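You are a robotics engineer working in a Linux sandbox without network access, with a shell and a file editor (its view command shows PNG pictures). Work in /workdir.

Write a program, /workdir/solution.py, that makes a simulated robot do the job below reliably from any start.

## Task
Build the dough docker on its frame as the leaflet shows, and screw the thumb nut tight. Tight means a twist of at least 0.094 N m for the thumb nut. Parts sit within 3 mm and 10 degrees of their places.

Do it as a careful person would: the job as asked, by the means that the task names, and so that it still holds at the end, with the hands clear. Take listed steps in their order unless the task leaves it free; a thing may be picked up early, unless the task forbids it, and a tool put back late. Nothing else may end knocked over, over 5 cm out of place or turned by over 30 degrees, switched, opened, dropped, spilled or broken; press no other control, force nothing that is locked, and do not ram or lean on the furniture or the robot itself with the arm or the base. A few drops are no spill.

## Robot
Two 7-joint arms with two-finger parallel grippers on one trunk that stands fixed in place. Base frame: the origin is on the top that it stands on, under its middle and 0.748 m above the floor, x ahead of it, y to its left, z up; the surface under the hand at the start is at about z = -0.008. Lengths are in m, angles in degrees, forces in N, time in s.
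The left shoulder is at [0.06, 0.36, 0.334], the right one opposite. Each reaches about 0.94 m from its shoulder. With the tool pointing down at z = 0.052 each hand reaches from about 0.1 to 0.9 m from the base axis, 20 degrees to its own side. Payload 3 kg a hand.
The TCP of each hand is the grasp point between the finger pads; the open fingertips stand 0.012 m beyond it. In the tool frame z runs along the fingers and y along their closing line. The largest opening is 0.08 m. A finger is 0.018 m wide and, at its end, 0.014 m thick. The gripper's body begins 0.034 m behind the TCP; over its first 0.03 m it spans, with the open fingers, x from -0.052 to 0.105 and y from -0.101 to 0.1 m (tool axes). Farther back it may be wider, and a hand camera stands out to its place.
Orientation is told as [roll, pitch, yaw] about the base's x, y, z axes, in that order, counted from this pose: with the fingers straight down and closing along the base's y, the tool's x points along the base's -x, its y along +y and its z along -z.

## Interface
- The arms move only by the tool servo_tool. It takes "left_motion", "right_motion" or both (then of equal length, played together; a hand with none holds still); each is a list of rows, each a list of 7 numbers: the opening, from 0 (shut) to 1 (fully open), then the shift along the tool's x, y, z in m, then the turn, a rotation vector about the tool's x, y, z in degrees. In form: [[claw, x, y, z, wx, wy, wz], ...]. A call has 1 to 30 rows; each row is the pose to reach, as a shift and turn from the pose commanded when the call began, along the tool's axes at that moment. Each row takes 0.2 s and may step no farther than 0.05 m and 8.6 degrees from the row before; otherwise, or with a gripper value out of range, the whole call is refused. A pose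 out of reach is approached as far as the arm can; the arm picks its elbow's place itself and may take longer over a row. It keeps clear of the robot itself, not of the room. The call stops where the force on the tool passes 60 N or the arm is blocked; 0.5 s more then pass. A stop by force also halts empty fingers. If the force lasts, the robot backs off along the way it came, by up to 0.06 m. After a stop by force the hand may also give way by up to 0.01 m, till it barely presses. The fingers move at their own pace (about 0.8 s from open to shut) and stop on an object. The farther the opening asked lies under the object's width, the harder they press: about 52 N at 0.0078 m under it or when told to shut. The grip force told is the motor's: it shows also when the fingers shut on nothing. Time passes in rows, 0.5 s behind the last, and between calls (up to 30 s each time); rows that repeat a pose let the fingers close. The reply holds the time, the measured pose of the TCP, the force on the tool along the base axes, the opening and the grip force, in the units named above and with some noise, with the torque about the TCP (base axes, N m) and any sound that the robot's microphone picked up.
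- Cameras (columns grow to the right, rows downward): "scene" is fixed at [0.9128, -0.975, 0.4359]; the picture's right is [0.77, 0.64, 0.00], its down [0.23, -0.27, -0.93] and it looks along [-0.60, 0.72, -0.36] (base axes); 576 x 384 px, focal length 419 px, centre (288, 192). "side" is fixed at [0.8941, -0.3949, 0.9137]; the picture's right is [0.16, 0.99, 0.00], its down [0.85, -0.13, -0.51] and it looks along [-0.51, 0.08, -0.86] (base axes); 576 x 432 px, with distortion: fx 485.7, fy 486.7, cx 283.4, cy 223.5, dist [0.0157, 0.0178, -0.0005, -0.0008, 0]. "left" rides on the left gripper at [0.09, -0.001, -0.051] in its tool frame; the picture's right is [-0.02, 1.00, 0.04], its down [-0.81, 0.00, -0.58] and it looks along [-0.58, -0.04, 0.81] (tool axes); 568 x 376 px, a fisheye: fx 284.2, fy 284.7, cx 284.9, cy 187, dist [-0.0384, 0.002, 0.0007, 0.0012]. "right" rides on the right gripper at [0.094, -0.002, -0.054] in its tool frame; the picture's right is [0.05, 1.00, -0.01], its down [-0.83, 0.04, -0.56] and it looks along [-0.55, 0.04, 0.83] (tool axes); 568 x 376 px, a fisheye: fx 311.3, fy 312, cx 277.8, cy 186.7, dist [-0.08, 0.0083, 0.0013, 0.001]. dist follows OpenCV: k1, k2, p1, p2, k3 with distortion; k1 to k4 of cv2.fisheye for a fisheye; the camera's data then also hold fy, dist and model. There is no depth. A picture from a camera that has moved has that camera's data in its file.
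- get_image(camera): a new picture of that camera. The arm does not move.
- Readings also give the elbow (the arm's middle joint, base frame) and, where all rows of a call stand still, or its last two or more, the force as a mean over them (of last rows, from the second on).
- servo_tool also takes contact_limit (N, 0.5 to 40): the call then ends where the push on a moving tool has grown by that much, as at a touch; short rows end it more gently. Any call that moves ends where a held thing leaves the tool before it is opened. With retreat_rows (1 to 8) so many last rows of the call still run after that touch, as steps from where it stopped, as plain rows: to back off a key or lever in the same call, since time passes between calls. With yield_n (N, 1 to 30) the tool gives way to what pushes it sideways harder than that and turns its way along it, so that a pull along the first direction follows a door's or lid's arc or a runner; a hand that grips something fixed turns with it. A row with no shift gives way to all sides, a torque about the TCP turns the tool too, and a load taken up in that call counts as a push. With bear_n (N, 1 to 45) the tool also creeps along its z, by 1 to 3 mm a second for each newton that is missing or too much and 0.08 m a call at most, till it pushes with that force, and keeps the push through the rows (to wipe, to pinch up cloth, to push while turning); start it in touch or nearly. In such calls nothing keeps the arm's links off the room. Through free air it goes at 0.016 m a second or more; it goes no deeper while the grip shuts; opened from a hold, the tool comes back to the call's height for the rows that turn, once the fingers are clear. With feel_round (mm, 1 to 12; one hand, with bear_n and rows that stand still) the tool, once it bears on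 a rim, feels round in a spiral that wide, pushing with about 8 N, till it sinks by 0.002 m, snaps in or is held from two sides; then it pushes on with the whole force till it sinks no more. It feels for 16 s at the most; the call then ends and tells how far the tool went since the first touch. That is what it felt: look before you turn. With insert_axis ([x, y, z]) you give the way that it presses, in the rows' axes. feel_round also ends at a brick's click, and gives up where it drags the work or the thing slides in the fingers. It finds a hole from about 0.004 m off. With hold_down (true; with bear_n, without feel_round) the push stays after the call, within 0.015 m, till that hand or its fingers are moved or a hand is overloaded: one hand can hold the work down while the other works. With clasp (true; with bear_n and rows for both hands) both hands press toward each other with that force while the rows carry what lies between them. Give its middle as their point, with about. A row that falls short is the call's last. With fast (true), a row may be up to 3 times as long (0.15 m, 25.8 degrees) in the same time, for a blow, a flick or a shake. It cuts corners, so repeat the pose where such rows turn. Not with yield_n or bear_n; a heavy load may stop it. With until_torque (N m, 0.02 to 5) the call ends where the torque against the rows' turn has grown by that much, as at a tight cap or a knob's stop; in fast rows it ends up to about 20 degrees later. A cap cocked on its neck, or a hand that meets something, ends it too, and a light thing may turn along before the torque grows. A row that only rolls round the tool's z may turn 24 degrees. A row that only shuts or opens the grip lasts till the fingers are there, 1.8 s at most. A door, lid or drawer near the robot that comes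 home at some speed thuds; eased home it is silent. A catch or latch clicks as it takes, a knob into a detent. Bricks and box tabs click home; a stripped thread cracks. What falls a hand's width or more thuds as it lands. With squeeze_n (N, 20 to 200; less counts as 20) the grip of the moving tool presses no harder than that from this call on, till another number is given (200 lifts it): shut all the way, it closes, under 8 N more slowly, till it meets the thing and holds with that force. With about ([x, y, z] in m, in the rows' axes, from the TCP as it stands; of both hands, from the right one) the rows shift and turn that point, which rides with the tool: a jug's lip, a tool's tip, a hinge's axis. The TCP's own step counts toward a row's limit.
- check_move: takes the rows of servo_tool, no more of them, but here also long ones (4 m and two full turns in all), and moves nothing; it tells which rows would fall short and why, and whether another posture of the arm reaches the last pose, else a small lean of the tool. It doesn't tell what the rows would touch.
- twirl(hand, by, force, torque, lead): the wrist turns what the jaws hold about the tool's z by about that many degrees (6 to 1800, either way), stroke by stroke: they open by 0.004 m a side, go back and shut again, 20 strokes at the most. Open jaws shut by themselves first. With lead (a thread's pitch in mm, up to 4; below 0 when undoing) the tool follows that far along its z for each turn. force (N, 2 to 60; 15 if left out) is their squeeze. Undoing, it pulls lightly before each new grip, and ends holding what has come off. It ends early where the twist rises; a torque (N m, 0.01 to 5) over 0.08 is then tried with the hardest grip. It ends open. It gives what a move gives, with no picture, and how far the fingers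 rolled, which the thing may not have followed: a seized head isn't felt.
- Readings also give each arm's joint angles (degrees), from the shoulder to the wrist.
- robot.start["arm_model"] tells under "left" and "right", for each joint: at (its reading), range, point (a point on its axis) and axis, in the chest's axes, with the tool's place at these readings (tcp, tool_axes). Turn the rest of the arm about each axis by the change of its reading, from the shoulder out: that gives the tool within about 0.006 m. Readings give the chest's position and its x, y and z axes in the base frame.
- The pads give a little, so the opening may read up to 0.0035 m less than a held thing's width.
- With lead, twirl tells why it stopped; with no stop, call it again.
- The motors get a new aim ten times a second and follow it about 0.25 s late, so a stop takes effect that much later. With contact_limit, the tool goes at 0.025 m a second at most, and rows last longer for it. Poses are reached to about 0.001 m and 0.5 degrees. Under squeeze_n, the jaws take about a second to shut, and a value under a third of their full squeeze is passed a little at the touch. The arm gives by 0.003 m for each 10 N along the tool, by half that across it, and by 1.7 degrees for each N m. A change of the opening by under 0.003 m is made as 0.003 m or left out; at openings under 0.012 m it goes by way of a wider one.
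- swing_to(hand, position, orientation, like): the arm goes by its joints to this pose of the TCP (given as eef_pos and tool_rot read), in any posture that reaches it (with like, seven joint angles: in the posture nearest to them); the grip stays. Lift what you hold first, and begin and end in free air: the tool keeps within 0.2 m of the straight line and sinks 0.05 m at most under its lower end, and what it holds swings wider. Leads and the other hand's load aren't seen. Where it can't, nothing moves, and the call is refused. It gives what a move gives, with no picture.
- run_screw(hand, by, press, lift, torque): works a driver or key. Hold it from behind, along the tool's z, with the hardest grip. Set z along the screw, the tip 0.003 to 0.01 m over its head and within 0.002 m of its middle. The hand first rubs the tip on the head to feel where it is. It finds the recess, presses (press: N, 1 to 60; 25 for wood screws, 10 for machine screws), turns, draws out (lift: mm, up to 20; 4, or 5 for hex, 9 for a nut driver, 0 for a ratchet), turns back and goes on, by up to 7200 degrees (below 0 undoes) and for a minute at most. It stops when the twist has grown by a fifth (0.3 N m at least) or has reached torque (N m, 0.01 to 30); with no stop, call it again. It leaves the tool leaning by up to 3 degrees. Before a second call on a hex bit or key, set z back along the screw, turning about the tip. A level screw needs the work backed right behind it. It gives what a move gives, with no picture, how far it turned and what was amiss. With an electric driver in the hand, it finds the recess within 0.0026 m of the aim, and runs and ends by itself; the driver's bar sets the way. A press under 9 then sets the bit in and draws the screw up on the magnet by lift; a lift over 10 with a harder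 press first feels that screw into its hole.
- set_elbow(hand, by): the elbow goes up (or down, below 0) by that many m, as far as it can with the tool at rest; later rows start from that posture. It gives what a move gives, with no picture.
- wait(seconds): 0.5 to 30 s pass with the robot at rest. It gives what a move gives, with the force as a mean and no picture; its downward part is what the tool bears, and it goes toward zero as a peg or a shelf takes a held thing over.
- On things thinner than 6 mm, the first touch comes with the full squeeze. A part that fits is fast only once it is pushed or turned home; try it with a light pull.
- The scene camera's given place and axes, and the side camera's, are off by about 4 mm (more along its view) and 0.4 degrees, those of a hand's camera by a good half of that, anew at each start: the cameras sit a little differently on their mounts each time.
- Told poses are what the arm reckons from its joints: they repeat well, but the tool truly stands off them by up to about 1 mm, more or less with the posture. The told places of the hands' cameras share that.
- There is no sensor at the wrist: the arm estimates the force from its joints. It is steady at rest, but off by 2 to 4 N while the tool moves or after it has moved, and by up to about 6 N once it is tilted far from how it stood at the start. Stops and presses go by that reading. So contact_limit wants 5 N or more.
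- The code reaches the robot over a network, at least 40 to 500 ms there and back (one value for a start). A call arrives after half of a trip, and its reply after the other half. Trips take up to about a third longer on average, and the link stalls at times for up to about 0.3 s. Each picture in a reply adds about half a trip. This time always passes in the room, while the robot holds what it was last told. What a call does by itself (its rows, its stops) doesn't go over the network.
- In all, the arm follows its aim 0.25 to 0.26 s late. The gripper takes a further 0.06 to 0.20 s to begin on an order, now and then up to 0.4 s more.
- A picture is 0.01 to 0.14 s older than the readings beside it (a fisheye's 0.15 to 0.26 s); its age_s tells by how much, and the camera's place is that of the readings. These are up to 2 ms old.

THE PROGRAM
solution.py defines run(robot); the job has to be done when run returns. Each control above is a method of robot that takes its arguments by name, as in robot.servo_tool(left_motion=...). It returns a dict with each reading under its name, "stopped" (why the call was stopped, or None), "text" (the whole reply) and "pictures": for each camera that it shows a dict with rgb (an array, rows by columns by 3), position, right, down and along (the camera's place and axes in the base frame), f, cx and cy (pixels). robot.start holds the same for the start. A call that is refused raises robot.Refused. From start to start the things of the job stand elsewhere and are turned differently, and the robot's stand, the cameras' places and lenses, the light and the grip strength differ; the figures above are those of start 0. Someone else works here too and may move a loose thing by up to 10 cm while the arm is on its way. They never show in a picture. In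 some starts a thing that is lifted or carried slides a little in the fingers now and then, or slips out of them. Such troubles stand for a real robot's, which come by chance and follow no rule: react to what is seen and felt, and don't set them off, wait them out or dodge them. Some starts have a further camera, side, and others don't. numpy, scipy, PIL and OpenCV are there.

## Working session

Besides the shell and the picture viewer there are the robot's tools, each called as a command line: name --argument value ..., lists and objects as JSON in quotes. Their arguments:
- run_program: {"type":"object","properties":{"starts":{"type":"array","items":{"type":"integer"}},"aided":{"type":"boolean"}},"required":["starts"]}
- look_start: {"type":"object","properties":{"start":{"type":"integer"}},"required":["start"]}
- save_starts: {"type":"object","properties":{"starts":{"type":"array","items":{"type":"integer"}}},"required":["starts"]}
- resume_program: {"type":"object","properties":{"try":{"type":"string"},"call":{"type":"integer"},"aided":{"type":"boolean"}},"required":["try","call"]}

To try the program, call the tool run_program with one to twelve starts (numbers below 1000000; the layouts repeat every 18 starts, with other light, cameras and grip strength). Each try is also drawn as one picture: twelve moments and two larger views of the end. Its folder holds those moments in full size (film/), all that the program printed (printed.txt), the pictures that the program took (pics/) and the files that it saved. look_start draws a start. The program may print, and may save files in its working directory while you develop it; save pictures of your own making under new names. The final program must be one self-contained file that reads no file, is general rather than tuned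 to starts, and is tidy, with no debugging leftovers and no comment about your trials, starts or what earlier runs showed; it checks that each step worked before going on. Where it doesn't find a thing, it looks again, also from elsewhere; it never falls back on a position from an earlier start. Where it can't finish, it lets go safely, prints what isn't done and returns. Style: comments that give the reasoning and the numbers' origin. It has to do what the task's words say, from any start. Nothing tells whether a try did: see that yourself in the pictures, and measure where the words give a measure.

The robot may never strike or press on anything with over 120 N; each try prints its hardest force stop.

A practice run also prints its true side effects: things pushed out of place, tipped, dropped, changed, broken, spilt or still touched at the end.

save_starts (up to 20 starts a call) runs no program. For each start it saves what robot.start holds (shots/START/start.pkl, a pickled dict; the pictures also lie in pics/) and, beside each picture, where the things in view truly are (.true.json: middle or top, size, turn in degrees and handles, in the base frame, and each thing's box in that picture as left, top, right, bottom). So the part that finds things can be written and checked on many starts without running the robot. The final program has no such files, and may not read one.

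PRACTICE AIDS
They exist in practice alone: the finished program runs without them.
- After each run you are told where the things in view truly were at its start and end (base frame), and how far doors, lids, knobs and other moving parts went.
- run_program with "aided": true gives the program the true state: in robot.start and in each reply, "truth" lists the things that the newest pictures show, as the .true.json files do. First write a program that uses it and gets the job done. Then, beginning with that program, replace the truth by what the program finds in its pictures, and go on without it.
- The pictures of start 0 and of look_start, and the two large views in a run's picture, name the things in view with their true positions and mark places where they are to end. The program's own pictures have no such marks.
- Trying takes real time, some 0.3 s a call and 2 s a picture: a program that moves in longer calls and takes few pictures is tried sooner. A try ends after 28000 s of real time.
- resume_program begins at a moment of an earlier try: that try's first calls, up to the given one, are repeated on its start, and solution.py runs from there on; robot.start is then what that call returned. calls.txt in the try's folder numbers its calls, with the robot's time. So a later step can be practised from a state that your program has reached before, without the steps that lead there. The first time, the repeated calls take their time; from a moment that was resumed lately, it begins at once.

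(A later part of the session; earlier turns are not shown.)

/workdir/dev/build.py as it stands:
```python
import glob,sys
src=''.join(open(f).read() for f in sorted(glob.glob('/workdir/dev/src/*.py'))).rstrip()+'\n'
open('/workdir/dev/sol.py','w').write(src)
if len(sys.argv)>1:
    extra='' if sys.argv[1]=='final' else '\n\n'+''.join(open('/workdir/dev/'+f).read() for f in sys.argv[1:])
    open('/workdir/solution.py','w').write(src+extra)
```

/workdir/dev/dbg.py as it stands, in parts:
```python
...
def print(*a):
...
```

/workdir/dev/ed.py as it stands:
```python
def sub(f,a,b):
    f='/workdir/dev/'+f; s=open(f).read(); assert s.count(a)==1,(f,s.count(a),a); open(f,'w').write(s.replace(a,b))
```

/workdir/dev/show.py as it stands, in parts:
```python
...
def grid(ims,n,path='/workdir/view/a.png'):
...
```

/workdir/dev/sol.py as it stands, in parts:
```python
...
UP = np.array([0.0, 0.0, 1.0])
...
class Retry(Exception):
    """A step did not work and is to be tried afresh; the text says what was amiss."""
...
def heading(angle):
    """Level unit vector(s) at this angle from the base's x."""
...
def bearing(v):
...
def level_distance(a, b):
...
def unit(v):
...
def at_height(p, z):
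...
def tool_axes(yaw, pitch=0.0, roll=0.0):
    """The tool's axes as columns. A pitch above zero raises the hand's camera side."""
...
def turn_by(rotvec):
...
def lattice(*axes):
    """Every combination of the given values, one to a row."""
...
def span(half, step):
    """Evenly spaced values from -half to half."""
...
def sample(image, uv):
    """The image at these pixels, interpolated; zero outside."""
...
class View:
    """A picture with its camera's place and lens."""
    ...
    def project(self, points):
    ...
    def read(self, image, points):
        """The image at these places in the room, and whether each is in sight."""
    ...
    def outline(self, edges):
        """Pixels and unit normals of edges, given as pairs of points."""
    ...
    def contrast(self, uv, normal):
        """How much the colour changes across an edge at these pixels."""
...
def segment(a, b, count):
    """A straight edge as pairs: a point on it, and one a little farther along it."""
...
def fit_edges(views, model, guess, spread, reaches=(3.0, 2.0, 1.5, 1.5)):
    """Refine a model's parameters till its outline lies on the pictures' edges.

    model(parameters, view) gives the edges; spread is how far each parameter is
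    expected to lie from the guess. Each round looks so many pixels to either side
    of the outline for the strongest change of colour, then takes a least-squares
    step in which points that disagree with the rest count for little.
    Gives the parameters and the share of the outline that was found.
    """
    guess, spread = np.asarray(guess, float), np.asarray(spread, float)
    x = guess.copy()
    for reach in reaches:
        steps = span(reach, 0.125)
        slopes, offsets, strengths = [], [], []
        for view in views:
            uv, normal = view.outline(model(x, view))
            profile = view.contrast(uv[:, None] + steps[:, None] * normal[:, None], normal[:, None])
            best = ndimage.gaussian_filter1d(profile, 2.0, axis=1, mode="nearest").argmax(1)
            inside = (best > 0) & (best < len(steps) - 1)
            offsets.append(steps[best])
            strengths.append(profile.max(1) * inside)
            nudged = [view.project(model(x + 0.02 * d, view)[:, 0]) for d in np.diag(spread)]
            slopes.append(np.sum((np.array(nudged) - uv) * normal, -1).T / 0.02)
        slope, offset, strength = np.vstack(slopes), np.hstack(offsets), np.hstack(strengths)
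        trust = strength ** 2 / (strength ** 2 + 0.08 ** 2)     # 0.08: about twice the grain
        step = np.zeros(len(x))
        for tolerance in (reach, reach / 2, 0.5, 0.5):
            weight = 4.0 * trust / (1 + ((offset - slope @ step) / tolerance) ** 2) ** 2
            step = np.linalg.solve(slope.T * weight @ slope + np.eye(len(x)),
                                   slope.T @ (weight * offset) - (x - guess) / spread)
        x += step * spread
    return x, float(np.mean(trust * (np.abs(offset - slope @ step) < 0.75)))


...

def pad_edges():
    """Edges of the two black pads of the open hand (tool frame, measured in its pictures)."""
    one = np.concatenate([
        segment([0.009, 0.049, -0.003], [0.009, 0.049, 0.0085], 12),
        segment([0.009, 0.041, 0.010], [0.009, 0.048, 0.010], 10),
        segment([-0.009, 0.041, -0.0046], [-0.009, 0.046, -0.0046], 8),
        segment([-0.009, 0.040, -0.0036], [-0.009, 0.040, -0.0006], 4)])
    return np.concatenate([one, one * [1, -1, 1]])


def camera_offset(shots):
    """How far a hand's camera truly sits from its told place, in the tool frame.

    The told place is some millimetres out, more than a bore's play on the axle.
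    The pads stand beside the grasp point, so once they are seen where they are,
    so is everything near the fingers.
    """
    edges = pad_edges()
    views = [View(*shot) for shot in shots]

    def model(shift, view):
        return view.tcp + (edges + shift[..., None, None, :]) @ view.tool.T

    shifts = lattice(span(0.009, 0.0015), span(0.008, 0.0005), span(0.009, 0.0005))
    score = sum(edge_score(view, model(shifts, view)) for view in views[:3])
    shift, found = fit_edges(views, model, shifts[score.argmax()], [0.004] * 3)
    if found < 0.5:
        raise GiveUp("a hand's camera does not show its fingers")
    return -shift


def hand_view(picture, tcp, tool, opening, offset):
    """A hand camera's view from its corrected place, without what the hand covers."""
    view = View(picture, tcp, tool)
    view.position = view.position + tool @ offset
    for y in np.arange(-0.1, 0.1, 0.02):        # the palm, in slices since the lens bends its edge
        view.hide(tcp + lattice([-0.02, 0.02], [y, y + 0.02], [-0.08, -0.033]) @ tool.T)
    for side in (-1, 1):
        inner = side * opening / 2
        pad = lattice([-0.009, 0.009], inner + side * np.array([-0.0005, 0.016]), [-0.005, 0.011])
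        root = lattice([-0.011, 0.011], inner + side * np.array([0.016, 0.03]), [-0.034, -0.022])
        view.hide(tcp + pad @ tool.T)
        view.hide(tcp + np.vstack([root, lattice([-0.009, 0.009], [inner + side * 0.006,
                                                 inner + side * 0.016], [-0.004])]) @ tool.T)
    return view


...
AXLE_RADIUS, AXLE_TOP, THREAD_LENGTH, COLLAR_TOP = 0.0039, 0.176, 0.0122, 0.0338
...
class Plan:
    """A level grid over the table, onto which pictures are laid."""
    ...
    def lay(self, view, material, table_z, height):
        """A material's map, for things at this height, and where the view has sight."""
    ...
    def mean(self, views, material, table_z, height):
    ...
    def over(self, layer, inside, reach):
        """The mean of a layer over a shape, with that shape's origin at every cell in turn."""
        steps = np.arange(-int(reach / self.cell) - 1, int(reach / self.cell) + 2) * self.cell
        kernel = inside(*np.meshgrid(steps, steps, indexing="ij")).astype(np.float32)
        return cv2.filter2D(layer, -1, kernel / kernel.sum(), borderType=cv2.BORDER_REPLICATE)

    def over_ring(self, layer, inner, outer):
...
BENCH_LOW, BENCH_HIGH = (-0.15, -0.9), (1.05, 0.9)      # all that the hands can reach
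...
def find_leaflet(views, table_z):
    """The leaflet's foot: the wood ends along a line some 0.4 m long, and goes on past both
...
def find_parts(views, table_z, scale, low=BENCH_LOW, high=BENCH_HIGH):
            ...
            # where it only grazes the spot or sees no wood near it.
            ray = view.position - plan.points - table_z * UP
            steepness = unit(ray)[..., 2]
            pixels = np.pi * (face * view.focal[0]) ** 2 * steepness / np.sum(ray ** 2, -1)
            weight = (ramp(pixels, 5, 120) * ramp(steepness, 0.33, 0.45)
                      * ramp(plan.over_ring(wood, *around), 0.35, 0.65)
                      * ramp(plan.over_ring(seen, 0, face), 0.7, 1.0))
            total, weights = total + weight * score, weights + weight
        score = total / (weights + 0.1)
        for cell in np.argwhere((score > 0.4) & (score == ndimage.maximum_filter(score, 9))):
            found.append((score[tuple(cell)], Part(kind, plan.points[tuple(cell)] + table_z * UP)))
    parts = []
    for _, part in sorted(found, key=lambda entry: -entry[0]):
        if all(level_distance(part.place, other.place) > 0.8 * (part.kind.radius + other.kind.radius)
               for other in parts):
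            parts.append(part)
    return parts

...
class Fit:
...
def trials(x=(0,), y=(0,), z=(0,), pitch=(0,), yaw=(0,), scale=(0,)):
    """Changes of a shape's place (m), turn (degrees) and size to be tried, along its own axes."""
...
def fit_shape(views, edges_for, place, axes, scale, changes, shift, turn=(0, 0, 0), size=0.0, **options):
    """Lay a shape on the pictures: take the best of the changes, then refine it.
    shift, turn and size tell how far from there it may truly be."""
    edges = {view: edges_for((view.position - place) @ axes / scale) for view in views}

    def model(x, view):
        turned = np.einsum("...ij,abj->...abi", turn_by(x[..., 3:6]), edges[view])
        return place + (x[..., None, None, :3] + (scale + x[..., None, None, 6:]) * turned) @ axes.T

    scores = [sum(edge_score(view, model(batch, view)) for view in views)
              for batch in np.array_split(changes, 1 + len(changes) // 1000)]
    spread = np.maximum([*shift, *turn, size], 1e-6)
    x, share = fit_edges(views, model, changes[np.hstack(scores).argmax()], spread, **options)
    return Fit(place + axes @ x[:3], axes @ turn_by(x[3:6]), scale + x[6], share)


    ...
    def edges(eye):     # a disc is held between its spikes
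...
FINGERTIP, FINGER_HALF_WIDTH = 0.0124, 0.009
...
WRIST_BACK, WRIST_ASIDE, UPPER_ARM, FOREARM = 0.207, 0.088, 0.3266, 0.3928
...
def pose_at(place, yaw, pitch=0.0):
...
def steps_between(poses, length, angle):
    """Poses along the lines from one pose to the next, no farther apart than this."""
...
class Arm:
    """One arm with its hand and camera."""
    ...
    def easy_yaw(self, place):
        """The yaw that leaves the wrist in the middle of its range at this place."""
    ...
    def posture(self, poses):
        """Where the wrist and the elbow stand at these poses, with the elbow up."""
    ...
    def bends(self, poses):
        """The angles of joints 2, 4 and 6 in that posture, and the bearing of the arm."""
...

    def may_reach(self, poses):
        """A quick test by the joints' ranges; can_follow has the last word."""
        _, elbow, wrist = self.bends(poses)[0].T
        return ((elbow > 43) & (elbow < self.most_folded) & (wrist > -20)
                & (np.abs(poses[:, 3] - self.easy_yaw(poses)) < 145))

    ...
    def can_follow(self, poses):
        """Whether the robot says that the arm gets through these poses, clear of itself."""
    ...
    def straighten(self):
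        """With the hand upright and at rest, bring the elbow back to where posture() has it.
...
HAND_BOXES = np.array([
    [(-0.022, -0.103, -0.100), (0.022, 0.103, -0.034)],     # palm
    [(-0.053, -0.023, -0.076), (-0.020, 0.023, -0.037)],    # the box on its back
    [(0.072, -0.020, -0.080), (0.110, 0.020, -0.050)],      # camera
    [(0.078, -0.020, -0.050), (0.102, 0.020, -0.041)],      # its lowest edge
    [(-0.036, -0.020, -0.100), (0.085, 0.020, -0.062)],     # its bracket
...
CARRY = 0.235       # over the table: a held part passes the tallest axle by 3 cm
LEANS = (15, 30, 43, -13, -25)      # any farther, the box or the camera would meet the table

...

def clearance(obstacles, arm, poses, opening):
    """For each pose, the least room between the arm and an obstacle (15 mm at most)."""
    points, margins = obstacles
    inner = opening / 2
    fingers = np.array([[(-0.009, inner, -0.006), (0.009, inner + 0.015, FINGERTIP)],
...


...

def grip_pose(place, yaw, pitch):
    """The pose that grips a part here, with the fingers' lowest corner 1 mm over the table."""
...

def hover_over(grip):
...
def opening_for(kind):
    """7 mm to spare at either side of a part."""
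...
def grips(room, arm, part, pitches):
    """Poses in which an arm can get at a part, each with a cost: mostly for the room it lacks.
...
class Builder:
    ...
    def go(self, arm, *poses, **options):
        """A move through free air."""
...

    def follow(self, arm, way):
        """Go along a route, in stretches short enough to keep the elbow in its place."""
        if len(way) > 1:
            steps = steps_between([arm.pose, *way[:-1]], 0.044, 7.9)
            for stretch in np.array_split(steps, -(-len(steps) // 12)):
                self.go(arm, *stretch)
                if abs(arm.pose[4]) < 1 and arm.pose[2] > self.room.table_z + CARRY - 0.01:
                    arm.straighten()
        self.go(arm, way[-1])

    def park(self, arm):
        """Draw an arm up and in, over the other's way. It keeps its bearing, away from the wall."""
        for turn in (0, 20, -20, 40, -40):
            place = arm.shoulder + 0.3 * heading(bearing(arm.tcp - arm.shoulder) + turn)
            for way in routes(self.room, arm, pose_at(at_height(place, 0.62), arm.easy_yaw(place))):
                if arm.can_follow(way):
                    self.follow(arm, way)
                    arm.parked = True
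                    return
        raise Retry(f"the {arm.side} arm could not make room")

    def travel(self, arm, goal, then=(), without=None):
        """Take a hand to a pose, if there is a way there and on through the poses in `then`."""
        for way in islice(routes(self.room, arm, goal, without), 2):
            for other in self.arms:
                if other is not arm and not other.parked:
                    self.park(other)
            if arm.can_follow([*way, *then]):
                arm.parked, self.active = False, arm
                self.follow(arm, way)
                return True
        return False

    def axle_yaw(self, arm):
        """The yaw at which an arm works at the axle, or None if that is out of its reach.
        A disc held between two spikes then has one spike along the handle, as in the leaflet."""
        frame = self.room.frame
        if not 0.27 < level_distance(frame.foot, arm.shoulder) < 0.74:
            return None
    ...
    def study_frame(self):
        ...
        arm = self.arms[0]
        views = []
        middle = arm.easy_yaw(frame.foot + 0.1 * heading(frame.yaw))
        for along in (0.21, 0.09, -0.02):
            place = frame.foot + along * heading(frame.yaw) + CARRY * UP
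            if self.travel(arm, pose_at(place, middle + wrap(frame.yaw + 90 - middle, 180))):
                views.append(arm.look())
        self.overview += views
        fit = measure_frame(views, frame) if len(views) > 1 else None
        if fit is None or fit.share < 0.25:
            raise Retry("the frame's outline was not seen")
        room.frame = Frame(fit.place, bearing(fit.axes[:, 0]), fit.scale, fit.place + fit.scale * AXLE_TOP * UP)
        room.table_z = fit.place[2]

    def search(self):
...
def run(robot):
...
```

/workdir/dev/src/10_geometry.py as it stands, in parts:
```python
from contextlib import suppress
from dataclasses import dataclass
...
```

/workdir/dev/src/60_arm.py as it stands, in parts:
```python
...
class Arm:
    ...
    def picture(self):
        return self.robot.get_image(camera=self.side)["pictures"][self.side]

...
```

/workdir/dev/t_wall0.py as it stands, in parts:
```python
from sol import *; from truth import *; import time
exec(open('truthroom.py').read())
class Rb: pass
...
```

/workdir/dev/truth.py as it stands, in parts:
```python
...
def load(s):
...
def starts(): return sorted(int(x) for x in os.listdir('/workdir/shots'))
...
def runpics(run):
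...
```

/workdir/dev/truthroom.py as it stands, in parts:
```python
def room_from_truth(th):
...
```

```bash
cd /workdir/dev; python3 - <<'E'
from ed import sub
sub('src/20_views.py',"""        slopes, offsets, strengths = [], [], []
""","""        slopes, offsets, strengths, in_sight = [], [], [], 0
""")
sub('src/20_views.py',"""            profile = view.contrast(""","""            in_sight += sample(view.valid, uv).sum()
            profile = view.contrast(""")
sub('src/20_views.py',"""    return x, float(np.mean(trust * (np.abs(offset - slope @ step) < 0.75)))""","""    return x, float(trust @ (np.abs(offset - slope @ step) < 0.75) / max(in_sight, len(trust) / 2))""")
sub('src/20_views.py',"the share of the outline that was found.","how much was found of what is in sight of the outline.")
s=open('src/30_eye.py').read()
a=s.index("    edges = pad_edges()"); b=s.index("def hand_view")
s=s[:a]+'''    views = []
    for picture, tcp, tool in shots:
        view = View(picture)
        view.position, view.axes = (view.position - tcp) @ tool, view.axes @ tool
        views.append(view)
    pads = fit_shape(views, pad_edges, np.zeros(3), np.eye(3), 1.0,
                     trials(span(0.009, 0.0015), span(0.008, 0.0005), span(0.009, 0.0005)), shift=[0.004] * 3)
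    if pads.share < 0.4:
        raise Retry("a hand's camera did not show its fingers")
    return -pads.place


'''+s[b:]
s=s.replace("def pad_edges():","def pad_edges(_eye):")
open('src/47_eye.py','w').write(s)
import os; os.remove('src/30_eye.py')
sub('src/45_outlines.py','''        turned = np.einsum("...ij,abj->...abi", turn_by(x[..., 3:6]), edges[view])
''','''        turned = edges[view] @ turn_by(-x[..., 3:6])[..., None, :, :]
''')
sub('src/45_outlines.py',"len(changes) // 1000","len(changes) // 500")
E
python3 build.py; cat > t_pads.py <<'E'
import sol; from sol import *; from truth import *; import pickle
np.set_printoptions(precision=2,suppress=True,linewidth=200)
R=[]; _f=sol.fit_shape
def f(*a,**k):
    global last; last=_f(*a,**k); return last
sol.fit_shape=f
for s in starts():
    d,_=load(s)
    for side in('left','right'):
        p=d['pictures'][side]; tcp=np.array(d[side+'_eef_pos'])
        try: camera_offset([(p,tcp,tool_axes(*d[side+'_tool_rot'][::-1]))])
        except Retry: pass
        R.append([s,View(p).project(tcp)[1],*(-last.place*1e3),last.share])
R=np.array(R); pickle.dump(R,open('/tmp/pads.pkl','wb')); ray=np.array([-.87,0,.5]); pp=np.array([.5,0,.87])
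for name,m in(('all',R[:,1]>0),('low',R[:,1]>338),('high',R[:,1]<310)):
    o=R[m,2:5]; print(name,m.sum(),'mean',o.mean(0),'sd',o.std(0),'ray %.2f+-%.2f perp %.2f+-%.2f'%((o@ray).mean(),(o@ray).std(),(o@pp).mean(),(o@pp).std()))
print(R[np.argsort(R[:,5])[:5]])
E
time python3 t_pads.py
```

```text
all 134 mean [-0.38  0.23  0.53] sd [2.15 1.61 2.48] ray 0.60+-2.79 perp 0.27+-1.74
low 20 mean [0.1  0.64 0.37] sd [2.34 1.31 2.61] ray 0.10+-3.11 perp 0.37+-1.66
high 42 mean [-0.28  0.53  0.32] sd [2.31 1.55 2.35] ray 0.40+-2.99 perp 0.14+-1.42
[[ 19.   307.92   0.19   0.65  -1.55   0.66]
 [ 21.   338.9   -1.48  -1.     1.74   0.66]
 [  9.   306.39   3.33   2.27  -2.89   0.68]
 [ 15.   319.36  -2.74   0.05  -1.67   0.69]
 [206.   313.82  -0.25   0.46   0.12   0.69]]
real	0m56.293s
user	0m51.404s
sys	0m5.047s
```

```bash
cd /workdir/dev; python3 - <<'E'
from ed import sub
sub('src/47_eye.py','''        segment([0.009, 0.049, -0.003], [0.009, 0.049, 0.0085], 12),
        segment([0.009, 0.041, 0.010], [0.009, 0.048, 0.010], 10),
        segment([-0.009, 0.041, -0.0046], [-0.009, 0.046, -0.0046], 8),
        segment([-0.009, 0.040, -0.0036], [-0.009, 0.040, -0.0006], 4)])''','''        segment([0.009, 0.0495, -0.0035], [0.009, 0.0495, 0.008], 12),
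        segment([0.009, 0.0415, 0.0095], [0.009, 0.0485, 0.0095], 10),
        segment([-0.009, 0.0415, -0.0051], [-0.009, 0.0465, -0.0051], 8),
        segment([-0.009, 0.0405, -0.0041], [-0.009, 0.0405, -0.0011], 4)])''')
sub('src/60_arm.py','''        return self.robot.get_image(camera=self.side)''','''        time.sleep(0.35)    # a picture is up to 0.26 s older than the place that is told with it
        return self.robot.get_image(camera=self.side)''')
sub('src/10_geometry.py','from contextlib import suppress','import time\nfrom contextlib import suppress')
E
python3 build.py; cat >> rec.py <<'E'
def views_of(run,last=10**9,first=1):
    from truth import runpics,load
    ps=runpics(run); d=load(int(run.split('start')[1]))[0]; out=[]
    for p in ps:
        n,cam=p['name'].split('_')
        if not first<=int(n)<=last: continue
        if cam in('left','right'):
            q=View(d['pictures'][cam]); v=View(p); T0=tool_axes(*d[cam+'_tool_rot'][::-1]); tool=v.axes.T@q.axes@T0; tcp=v.position-tool@((q.position-d[cam+'_eef_pos'])@T0)
            v=hand_view(p,tcp,tool,.08,np.zeros(3))
        else: v=View(p)
        v.rgb=p['rgb']; out.append(v)
    return out
E
cat > t_lf.py <<'E'
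from rec import *; from show import grid; import sol
vs=views_of('018_start109',30); _b=Plan.best
def b(s,*a): r=_b(s,*a); print(r); return r
Plan.best=b
try: print(find_leaflet(vs,-.005))
except Retry as e: print(e)
pl=Plan(BENCH_LOW,BENCH_HIGH,.005); grid([(255*m).astype(np.uint8) for m in [pl.mean(vs,'wood',-.005,0)]+[.3*pl.lay(v,'wood',-.005,0)[1]+.7*pl.lay(v,'wood',-.005,0)[0] for v in vs[:11]]],4)
E
python3 t_lf.py
```

```text
(0.5440520644187927, array([0.9, 0.8, 0. ]), array([220. ,   0.2]))
(0.1049913689494133, array([1. , 0.7, 0. ]), array([219. ,   0.2]))
the leaflet was not seen
```

View /workdir/view/a.png

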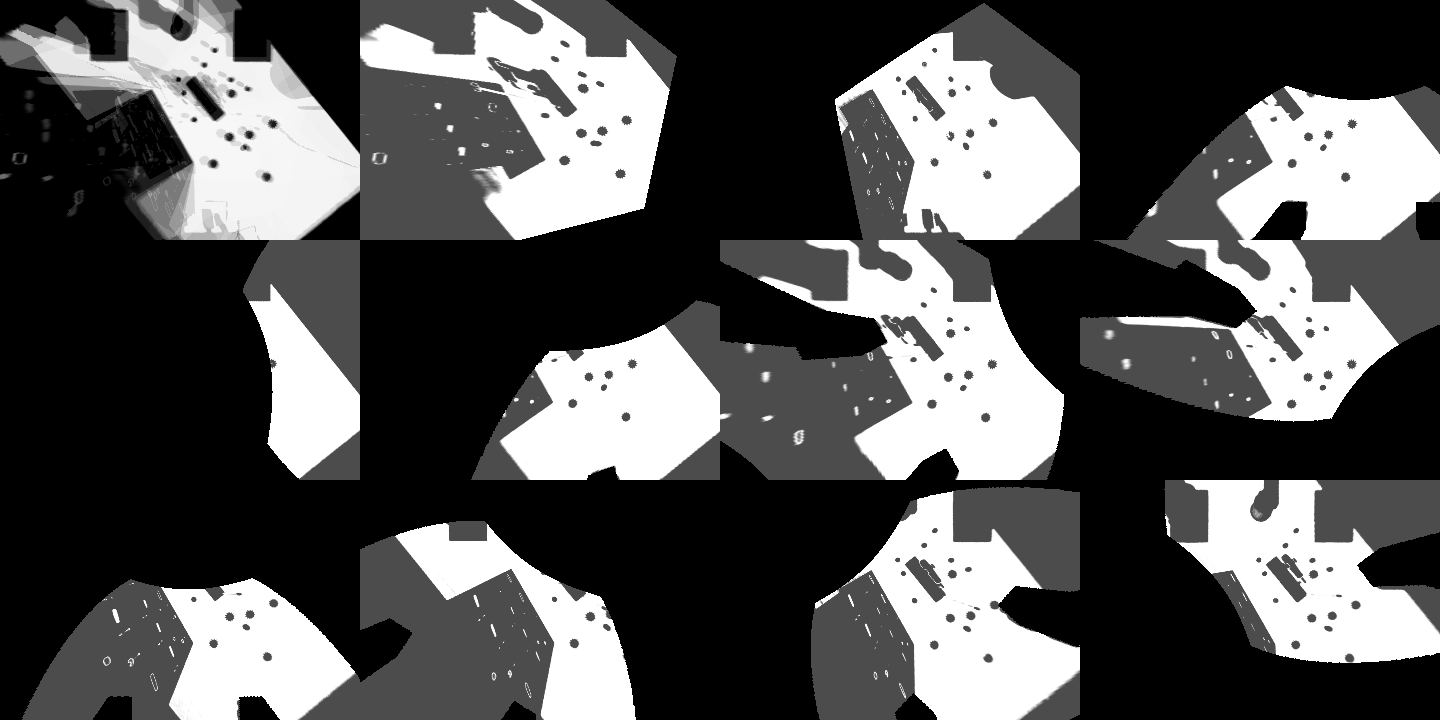

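```bash
cd /workdir/dev; python3 - <<'E'
from ed import sub
sub('src/40_find.py',"cv2.BORDER_REPLICATE","cv2.BORDER_CONSTANT")
sub('src/40_find.py',"        score = total / (weights + 0.1)\n","        score = total / (weights + 0.1) * (plan.over_ring(np.ones_like(seen), *around) > 0.99)\n")
f='src/70_room.py'
s=open(f).read()
a=s.index("def clearance("); b=s.index("def grip_pose(")
s=s[:a]+'''def clearance(obstacles, arm, poses, opening, loaded=False):
    """For each pose, the least room between the arm and an obstacle (15 mm at most)."""
    points, margins = obstacles
    inner = opening / 2
    fingers = np.array([[(-0.009, inner, -0.006), (0.009, inner + 0.015, FINGERTIP)],
                        [(-0.011, inner, -0.034), (0.011, inner + 0.029, -0.006)]])
    load = np.array([[(-inner, -inner / 2, 0), (inner, inner / 2, FINGERTIP)]])
    boxes = np.concatenate([HAND_BOXES, fingers, fingers * [1, -1, 1]] + [load] * loaded)
    middles, halves = boxes.mean(1), np.abs(boxes[:, 1] - boxes[:, 0]) / 2
    result = []
    for pose, axes, (balls, radii) in zip(poses, tool_axes(poses[:, 3], poses[:, 4]), arm.forearm(poses)):
        room = (cdist(balls, points) - radii[:, None] - margins).min()
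        local = (points - pose[:3]) @ axes
        near = (np.abs(local - [0.03, 0, -0.14]) - margins[:, None] < [0.1, 0.12, 0.17]).all(1)
        outside = np.abs(local[near, None] - middles) - halves
        gaps = np.linalg.norm(np.maximum(outside, 0), axis=2) + np.minimum(outside.max(2), 0)
        result.append((gaps.min(1) - margins[near]).min(initial=min(room, 0.015)))
    return np.array(result)


def routes(room, arm, goal, without=None):
    """Ways to a pose that keep clear of the room: straight if it is near, else up, across and down."""
    obstacles = room.obstacles(without)

    def margin(way):
        """The least room along a way. What an end lacks is excused near that end."""
        poses = steps_between([way[0], *way], 0.015, 8.0)
        in_reach = arm.may_reach(poses)
        if not in_reach[in_reach.argmax():].all():      # it may begin at the end of a joint's range
            return -np.inf
        spare = clearance(obstacles, arm, poses, max(arm.width, arm.opening), arm.opening == 0)
        gain = 0.002 * np.arange(-1, len(poses) - 1)
        excused = np.minimum(min(spare[0], 0) + gain, gain[::-1] if way[-1] is goal else np.inf)
        return spare[spare < excused].min(initial=ROOMY)

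    def ways_up(pose, z):
        """Ways to an upright pose at this height: straight up if the arm can, or slanting off to any side."""
        reach = np.clip(level_distance(pose, arm.shoulder), 0.30, 0.76)
        over = at_height(arm.shoulder + reach * heading(bearing(pose[:3] - arm.shoulder)), max(z, pose[2]))
        yield [pose, pose_at(over, pose[3])]
        for far, side in lattice([0.04, 0.1, 0.16], np.arange(0, 360, 45)):
            top = pose_at(over + far * heading(side), pose[3])
            yield [pose, top]
            yield [pose, pose_at(pose[:3] + far * heading(side) + 0.02 * UP, *pose[3:]), top]
            yield [pose, pose_at(top, *pose[3:]), top]

    def roomiest(ways):
        best, most = None, -0.001
        for way in ways:
            if (spare := margin(way)) >= ROOMY:
                return way
            if spare > most:
                best, most = way, spare
        return best

    def round_the_shoulder(a, b, wider):
        ends = np.array([a, b])[:, :3]
        reach = np.linspace(*level_distance(ends, arm.shoulder), 5) + wider * np.array([0, 1, 1, 1, 0])
        poses = np.linspace(a, b, 5)
        poses[:, :2] = (arm.shoulder + reach[:, None] * heading(np.linspace(*bearing(ends - arm.shoulder), 5)))[:, :2]
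        return poses

    near = np.linalg.norm(goal[:3] - arm.pose[:3]) < 0.15 and abs(goal[3] - arm.pose[3]) < 65
    if near and margin([arm.pose, goal]) >= ROOMY:
        yield [goal]
    for height in (CARRY, CARRY + 0.1):
        up, down = (roomiest(ways_up(pose, room.table_z + height)) for pose in (arm.pose, goal))
        if up and down:
            a, b = up[-1], down[-1]
            for across in ([a, b], round_the_shoulder(a, b, 0.0), round_the_shoulder(a, b, -0.08)):
                if margin(across) >= ROOMY / 2:
                    yield [*up[1:], *across[1:-1], *down[::-1]]


'''+s[b:]
s=s.replace("LEANS = (","ROOMY = 0.01        # to spare under way, where that can be had\nLEANS = (")
open(f,'w').write(s)
sub('src/60_arm.py','''    def may_reach(self''','''    def forearm(self, poses):
        """For each pose, the forearm and the wrist as balls: their centres and radii.

        They grow toward the elbow, which may have drifted by some 6 cm. The wrist's motor bulges
        out toward the other arm, and swings about the tool's axis when the arm is tightly folded.
        """
        angles, outward = self.bends(poses)
        radii = np.array([*np.linspace(0.12, 0.06, 6), 0.06, 0.06, 0.06, 0.06, 0.06])
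        for pose, wrist, elbow, fold, side in zip(poses, *self.posture(poses), angles[:, 1], outward):
            along = tool_axes(*pose[3:])[:, 2]
            behind = pose[:3] - WRIST_BACK * along
            bulge = wrist + 0.085 * self.sense * unit(np.cross(along, wrist - behind))
            swings = np.interp(fold, (160, 172), (10, 40)) * np.outer([-1, 0, 1], along)
            yield np.vstack([np.linspace(elbow, wrist, 6), (wrist + behind) / 2, 0.7 * bulge + 0.3 * elbow,
                             behind + turn_by(swings) @ (bulge - behind)]), radii

    def may_reach(self''')
sub('src/60_arm.py','''        angles, outward = self.bends(poses)
        radii''','''        radii''')
sub('src/60_arm.py',"for pose, wrist, elbow, fold, side in zip(poses, *self.posture(poses), angles[:, 1], outward):","for pose, wrist, elbow, fold in zip(poses, *self.posture(poses), self.bends(poses)[0][:, 1]):")
f='src/80_job.py'
s=open(f).read()
a=s.index("    def follow(self"); b=s.index("    def axle_yaw(")
s=s[:a]+'''    def follow(self, arm, way):
        """Go along a route, in stretches short enough to keep the elbow in its place."""
        if len(way) > 1:
            # Each corner is named twice, since the arm lags its aim and would cut it.
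            steps = steps_between([arm.pose, *np.repeat(way[:-1], 2, axis=0)], 0.044, 7.9)
            for stretch in np.array_split(steps, -(-len(steps) // 13)):
                self.go(arm, *stretch)
                if abs(arm.pose[4]) < 1 and arm.pose[2] > self.room.table_z + CARRY - 0.01:
                    arm.straighten()
        self.go(arm, way[-1])

    def park(self, arm):
        """Draw an arm up and in, and turn it as far from the other as the wall allows."""
        wall, facing = self.room.wall
        for turn in range(60, -91, -15):
            place = at_height(arm.shoulder + 0.3 * heading(np.sign(arm.shoulder[1]) * turn), 0.62)
            if (place - wall) @ heading(facing) < 0.25:
                continue
            for way in islice(routes(self.room, arm, pose_at(place, arm.easy_yaw(place))), 3):
                if arm.can_follow(way):
                    self.follow(arm, way)
                    arm.parked = True
                    return
        raise Retry(f"the {arm.side} arm could not make room")

    def travel(self, arm, goal, then=(), without=None):
        """Take a hand to a pose, if there is a way there and on through the poses in `then`."""
        for way in islice(routes(self.room, arm, goal, without), 3):
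            for other in self.arms:
                if other is not arm and not other.parked:
                    self.park(other)
            if arm.can_follow([*way, *then]):
                arm.parked, self.active = False, arm
                self.follow(arm, way)
                return True
        return False

'''+s[b:]
open(f,'w').write(s)
E
python3 build.py; python3 lint.py; cat > t_plan4.py <<'E'
from sol import *; from truth import *; import sys,time
exec(open('truthroom.py').read())
class Rb: pass
def setup(s):
    d,th=load(s if s!=1 else 19); r=Rb(); r.start=d; b=Builder(r); room=b.room=room_from_truth(th); room.frame.tip=room.frame.foot+room.frame.scale*AXLE_TOP*UP
    b.arms.sort(key=lambda a:level_distance(a.shoulder,room.frame.foot))
    for a in b.arms:
        if (a.shoulder-room.wall[0])@heading(room.wall[1])<.5: a.most_folded=145
        reach=min(level_distance(a.tcp,a.shoulder),.38); pl=at_height(a.shoulder+reach*heading(bearing(a.tcp-a.shoulder)),.79-reach); a.pose=pose_at(pl,a.easy_yaw(pl)); a.tcp=pl
    return b
Arm.can_follow=lambda s,p:True
def fol(s,arm,way): arm.pose=way[-1]; arm.tcp=way[-1][:3]; s.way=way
Builder.follow=fol
def tryout(b,p,homes):
    room=b.room; res=[]
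    for a,h in zip(b.arms,homes):
        g0=sorted(grips(room,a,p,[0]),key=lambda e:e[0])
        gs=g0 if g0 and g0[0][0]<8 else sorted(g0+[(c+7,g) for c,g in grips(room,a,p,LEANS)],key=lambda e:e[0])
        for i,(c,g) in enumerate(gs):
            a.pose=h; a.opening=a.width=opening_for(p.kind)
            w=next(routes(room,a,hover_over(g),p),None)
            if w is None: continue
            a.pose=hover_over(g); a.opening=0; a.width=p.kind.gripped
            w2=next(routes(room,a,pose_at(room.frame.tip+.06*UP,a.easy_yaw(room.frame.tip)),p),None)
            res.append('%d/%.0f #%d w%d %s'%(g[4],c,i,len(w),'NOEXIT' if w2 is None else len(w2))); break
        else: res.append('-%d'%len(gs)); continue
        break
    return res
if __name__=='__main__':
  for s in range(18):
    b=setup(s); t0=time.time()
    for a in b.arms: b.park(a)
    homes=[a.pose for a in b.arms]; out=[]
    for p in b.room.loose:
        res=tryout(b,p,homes)
        if len(res)>1 or 'NOEXIT' in res[0] or '#0' not in res[0] or int(res[0].split('/')[1].split()[0])>17: out.append((*res,round(float(level_distance(p.place,b.arms[0].shoulder)),2),p.kind.name[-4:]))
    print(s,b.arms[0].side,[round(float(bearing(h[:3]-a.shoulder))) for a,h in zip(b.arms,homes)],out,'%.0fs'%(time.time()-t0),flush=True)
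E
python3 t_plan4.py
```

```text
1503 lines
0 right [-60, -45] [('-13/40 #0 w3 3', 0.32, 'bush')] 5s
1 left [60, 45] [] 3s
2 right [-60, 60] [('-0', '-0', 0.54, 'bush')] 4s
3 left [60, 30] [('15/18 #0 w3 3', 0.27, 'bush')] 4s
4 right [-60, -30] [] 3s
5 left [60, 45] [('-13/46 #0 w3 3', 0.3, 'acer'), ('15/20 #0 w3 3', 0.23, 'disc')] 4s
6 right [-60, -45] [('43/18 #0 w4 4', 0.19, 'disc'), ('43/18 #0 w3 3', 0.41, 'bush')] 4s
7 left [60, -60] [] 2s
8 left [60, 30] [('15/42 #0 w6 4', 0.22, 'acer'), ('-0', '-0', 0.38, 'bush')] 4s
9 right [-60, -45] [] 3s
10 right [-60, -45] [('-0', '-13/19 #0 w3 3', 0.32, 'disc')] 5s
11 right [-60, -30] [] 2s
12 right [-60, -45] [('43/25 #0 w3 3', 0.16, 'disc')] 3s
13 right [-60, 60] [('-0', '-0', 0.18, 'acer')] 4s
14 left [60, 45] [] 3s
15 right [-60, -45] [] 3s
16 right [-60, -45] [('43/26 #0 w3 3', 0.19, 'disc'), ('30/26 #0 w3 3', 0.25, 'acer'), ('30/23 #0 w3 3', 0.26, 'disc')] 4s
17 right [-60, -30] [('-0', '-25/28 #0 w3 3', 0.43, 'acer'), ('-25/21 #0 w3 3', 0.5, 'bush')] 3s
```

```bash
cd /workdir/dev; wc -l src/*.py; cat src/10_geometry.py src/20_views.py
```

```text
   90 src/10_geometry.py
  144 src/20_views.py
  244 src/40_find.py
   97 src/45_outlines.py
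   49 src/47_eye.py
   61 src/50_measure.py
  163 src/60_arm.py
  229 src/70_room.py
  426 src/80_job.py
 1503 total
import time
from contextlib import suppress
from dataclasses import dataclass
from functools import partial
from itertools import islice

import cv2
import numpy as np
from scipy import ndimage
from scipy.spatial.distance import cdist
from scipy.spatial.transform import Rotation

UP = np.array([0.0, 0.0, 1.0])
TOOL_DOWN = np.diag([-1.0, 1.0, -1.0])      # the tool's axes at roll = pitch = yaw = 0


class GiveUp(Exception):
    """The job cannot be finished; the text says why."""


class Retry(Exception):
    """A step did not work and is to be tried afresh; the text says what was amiss."""


# ---------------------------------------------------------------------------
# Geometry
# ---------------------------------------------------------------------------

def wrap(angle, period=360.0):
    """The angle, brought as near to zero as whole periods allow."""
    return (angle + period / 2) % period - period / 2


def heading(angle):
    """Level unit vector(s) at this angle from the base's x."""
    a = np.radians(angle)
    return np.stack([np.cos(a), np.sin(a), np.zeros_like(a)], -1)


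def bearing(v):
    return np.degrees(np.arctan2(v[..., 1], v[..., 0]))


def level_distance(a, b):
    return np.linalg.norm(np.asarray(a)[..., :2] - np.asarray(b)[..., :2], axis=-1)


def unit(v):
    return v / np.maximum(np.linalg.norm(v, axis=-1, keepdims=True), 1e-9)


def at_height(p, z):
    return np.array([p[0], p[1], z])


def tool_axes(yaw, pitch=0.0, roll=0.0):
    """The tool's axes as columns. A pitch above zero raises the hand's camera side."""
    angles = np.stack(np.broadcast_arrays(roll, pitch, yaw), -1)
    return Rotation.from_euler("xyz", angles, degrees=True).as_matrix() @ TOOL_DOWN


def slope(axes):
    """How far the last of these axes leans from the upright."""
    return np.degrees(np.arccos(min(axes[2, 2], 1.0)))


def turn_by(rotvec):
    return Rotation.from_rotvec(rotvec, degrees=True).as_matrix()


def lattice(*axes):
    """Every combination of the given values, one to a row."""
    return np.stack(np.meshgrid(*axes, indexing="ij"), -1).reshape(-1, len(axes)).astype(float)


def span(half, step):
    """Evenly spaced values from -half to half."""
    return np.linspace(-half, half, 2 * int(round(half / step)) + 1)


def filled(low, high, step):
    """Points all through a box, at most this far apart."""
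    return lattice(*[np.linspace(a, b, int(np.ceil((b - a) / step)) + 1) for a, b in zip(low, high)])


def placed(points, origin, yaw):
    """Points given in a thing's own level axes, in the base frame."""
    return origin + points @ turn_by(yaw * UP).T


# ---------------------------------------------------------------------------
# Pictures, and fitting outlines to them
# ---------------------------------------------------------------------------

def sample(image, uv):
    """The image at these pixels, interpolated; zero outside."""
    flat = np.asarray(uv, np.float32).reshape(-1, 2)
    count = len(flat)
    # cv2.remap takes maps of under 32767 entries a side, so fold the list.
    folded = np.zeros((-(-count // 1024) * 1024, 2), np.float32)
    folded[:count] = flat
    out = cv2.remap(image, folded.reshape(-1, 1024, 2), None, cv2.INTER_LINEAR)
    return out.reshape(len(folded), -1)[:count].reshape(np.shape(uv)[:-1] + image.shape[2:])


class View:
    """A picture with its camera's place and lens."""

    def __init__(self, picture, tcp=None, tool=None):
        self.position = np.array(picture["position"], float)
        self.axes = np.array([picture[k] for k in ("right", "down", "along")], float)
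        self.focal = np.array([picture["f"], picture.get("fy", picture["f"])], float)
        self.centre = np.array([picture["cx"], picture["cy"]], float)
        self.dist = picture.get("dist")
        self.fisheye = picture.get("model") == "fisheye"
        # In logarithms, exposure and colour cast drop out of every difference.
        # The 10 grey levels that are added keep the grain of dark things small.
        rgb = np.asarray(picture["rgb"], np.float32)
        self.log = np.log(rgb + 10.0)
        # For edges, hue counts more than brightness, which glints and shadows change as well.
        grey = rgb.mean(-1, keepdims=True)
        mixed = (0.5 * grey + 1.5 * (rgb - grey)) / max(float(np.median(rgb)), 20.0)
        self.smooth = cv2.GaussianBlur(mixed, (0, 0), 0.6)
        self.valid = np.zeros(rgb.shape[:2], np.float32)
        self.valid[2:-2, 2:-2] = 1.0
        if self.fisheye:        # the corners lie outside the lens's circle
            rows, columns = np.indices(rgb.shape[:2])
            radius = np.hypot(columns - self.centre[0], rows - self.centre[1])
            self.valid[radius > 0.485 * rgb.shape[1]] = 0.0
        self.tcp, self.tool = tcp, tool     # the hand's pose, for a hand's camera

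    def project(self, points):
        x, y, z = np.moveaxis((np.asarray(points) - self.position) @ self.axes.T, -1, 0)
        k = self.dist
        if self.fisheye:
            r = np.maximum(np.hypot(x, y), 1e-9)
            t = np.minimum(np.arctan2(r, z), 1.5)
            t2 = t * t
            gain = t * (1 + t2 * (k[0] + t2 * (k[1] + t2 * (k[2] + t2 * k[3])))) / r
            a, b = x * gain, y * gain
        else:
            z = np.maximum(z, 1e-6)
            a, b = np.clip(x / z, -1.2, 1.2), np.clip(y / z, -1.2, 1.2)
            if k is not None:
                r2 = a * a + b * b
                gain = 1 + r2 * (k[0] + r2 * (k[1] + r2 * k[4]))
                a, b = (a * gain + 2 * k[2] * a * b + k[3] * (r2 + 2 * a * a),
                        b * gain + 2 * k[3] * a * b + k[2] * (r2 + 2 * b * b))
        return np.stack([a, b], -1) * self.focal + self.centre

    def read(self, image, points):
        """The image at these places in the room, and whether each is in sight."""
        uv = self.project(points)
        return sample(image, uv), sample(self.valid, uv) > 0.99

    def hide(self, corners):
        """Mark as out of sight what a convex body with these corners covers."""
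        hull = cv2.convexHull(np.round(self.project(corners)).astype(np.int32))
        cv2.fillConvexPoly(self.valid, hull, 0.0)

    def hide_balls(self, centres, radii):
        """The same for balls."""
        rays = centres - self.position
        distances = np.linalg.norm(rays, axis=1)
        ahead = rays @ self.axes[2] > 0.2 * distances
        sizes = self.focal[0] * np.arcsin(np.minimum(radii / distances, 0.8))
        for (u, v), size in zip(self.project(centres[ahead]), sizes[ahead]):
            cv2.circle(self.valid, (round(u), round(v)), round(size), 0.0, -1)

    def outline(self, edges):
        """Pixels and unit normals of edges, given as pairs of points."""
        uv = self.project(edges)
        along = unit(uv[..., 1, :] - uv[..., 0, :])
        return uv[..., 0, :], along[..., ::-1] * [1.0, -1.0]

    def contrast(self, uv, normal):
        """How much the colour changes across an edge at these pixels."""
        step = sample(self.smooth, uv + 0.8 * normal) - sample(self.smooth, uv - 0.8 * normal)
        return np.linalg.norm(step, axis=-1) * (sample(self.valid, uv) > 0.99)


def segment(a, b, count):
    """A straight edge as pairs: a point on it, and one a little farther along it."""
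    a, b = np.asarray(a, float), np.asarray(b, float)
    t = np.linspace(0, 1, count)[:, None] + [0.0, 0.01]
    return a + t[..., None] * (b - a)


def arc(centre, radius, first, last, count):
    """A level arc as such pairs."""
    return centre + radius * heading(np.linspace(first, last, count)[:, None] + [0.0, 0.5])


def edge_score(view, edges):
    """0 to 1: how well outlines (one to a row of the first axes) lie on edges in the picture."""
    strength = view.contrast(*view.outline(edges))
    return np.mean(strength / (strength + 0.15), -1)


def fit_edges(views, model, guess, spread, reaches=(3.0, 2.0, 1.5, 1.5)):
    """Refine a model's parameters till its outline lies on the pictures' edges.

    model(parameters, view) gives the edges; spread is how far each parameter is
    expected to lie from the guess. Each round looks so many pixels to either side
    of the outline for the strongest change of colour, then takes a least-squares
    step in which points that disagree with the rest count for little.
    Gives the parameters and how much was found of what is in sight of the outline.
    """
    guess, spread = np.asarray(guess, float), np.asarray(spread, float)
    x = guess.copy()
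    for reach in reaches:
        steps = span(reach, 0.125)
        slopes, offsets, strengths, in_sight = [], [], [], 0
        for view in views:
            uv, normal = view.outline(model(x, view))
            in_sight += sample(view.valid, uv).sum()
            profile = view.contrast(uv[:, None] + steps[:, None] * normal[:, None], normal[:, None])
            best = ndimage.gaussian_filter1d(profile, 2.0, axis=1, mode="nearest").argmax(1)
            inside = (best > 0) & (best < len(steps) - 1)
            offsets.append(steps[best])
            strengths.append(profile.max(1) * inside)
            nudged = [view.project(model(x + 0.02 * d, view)[:, 0]) for d in np.diag(spread)]
            slopes.append(np.sum((np.array(nudged) - uv) * normal, -1).T / 0.02)
        slope, offset, strength = np.vstack(slopes), np.hstack(offsets), np.hstack(strengths)
        trust = strength ** 2 / (strength ** 2 + 0.08 ** 2)     # 0.08: about twice the grain
        step = np.zeros(len(x))
        for tolerance in (reach, reach / 2, 0.5, 0.5):
            weight = 4.0 * trust / (1 + ((offset - slope @ step) / tolerance) ** 2) ** 2
            step = np.linalg.solve(slope.T * weight @ slope + np.eye(len(x)),
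                                   slope.T @ (weight * offset) - (x - guess) / spread)
        x += step * spread
    return x, float(trust @ (np.abs(offset - slope @ step) < 0.75) / max(in_sight, len(trust) / 2))
```

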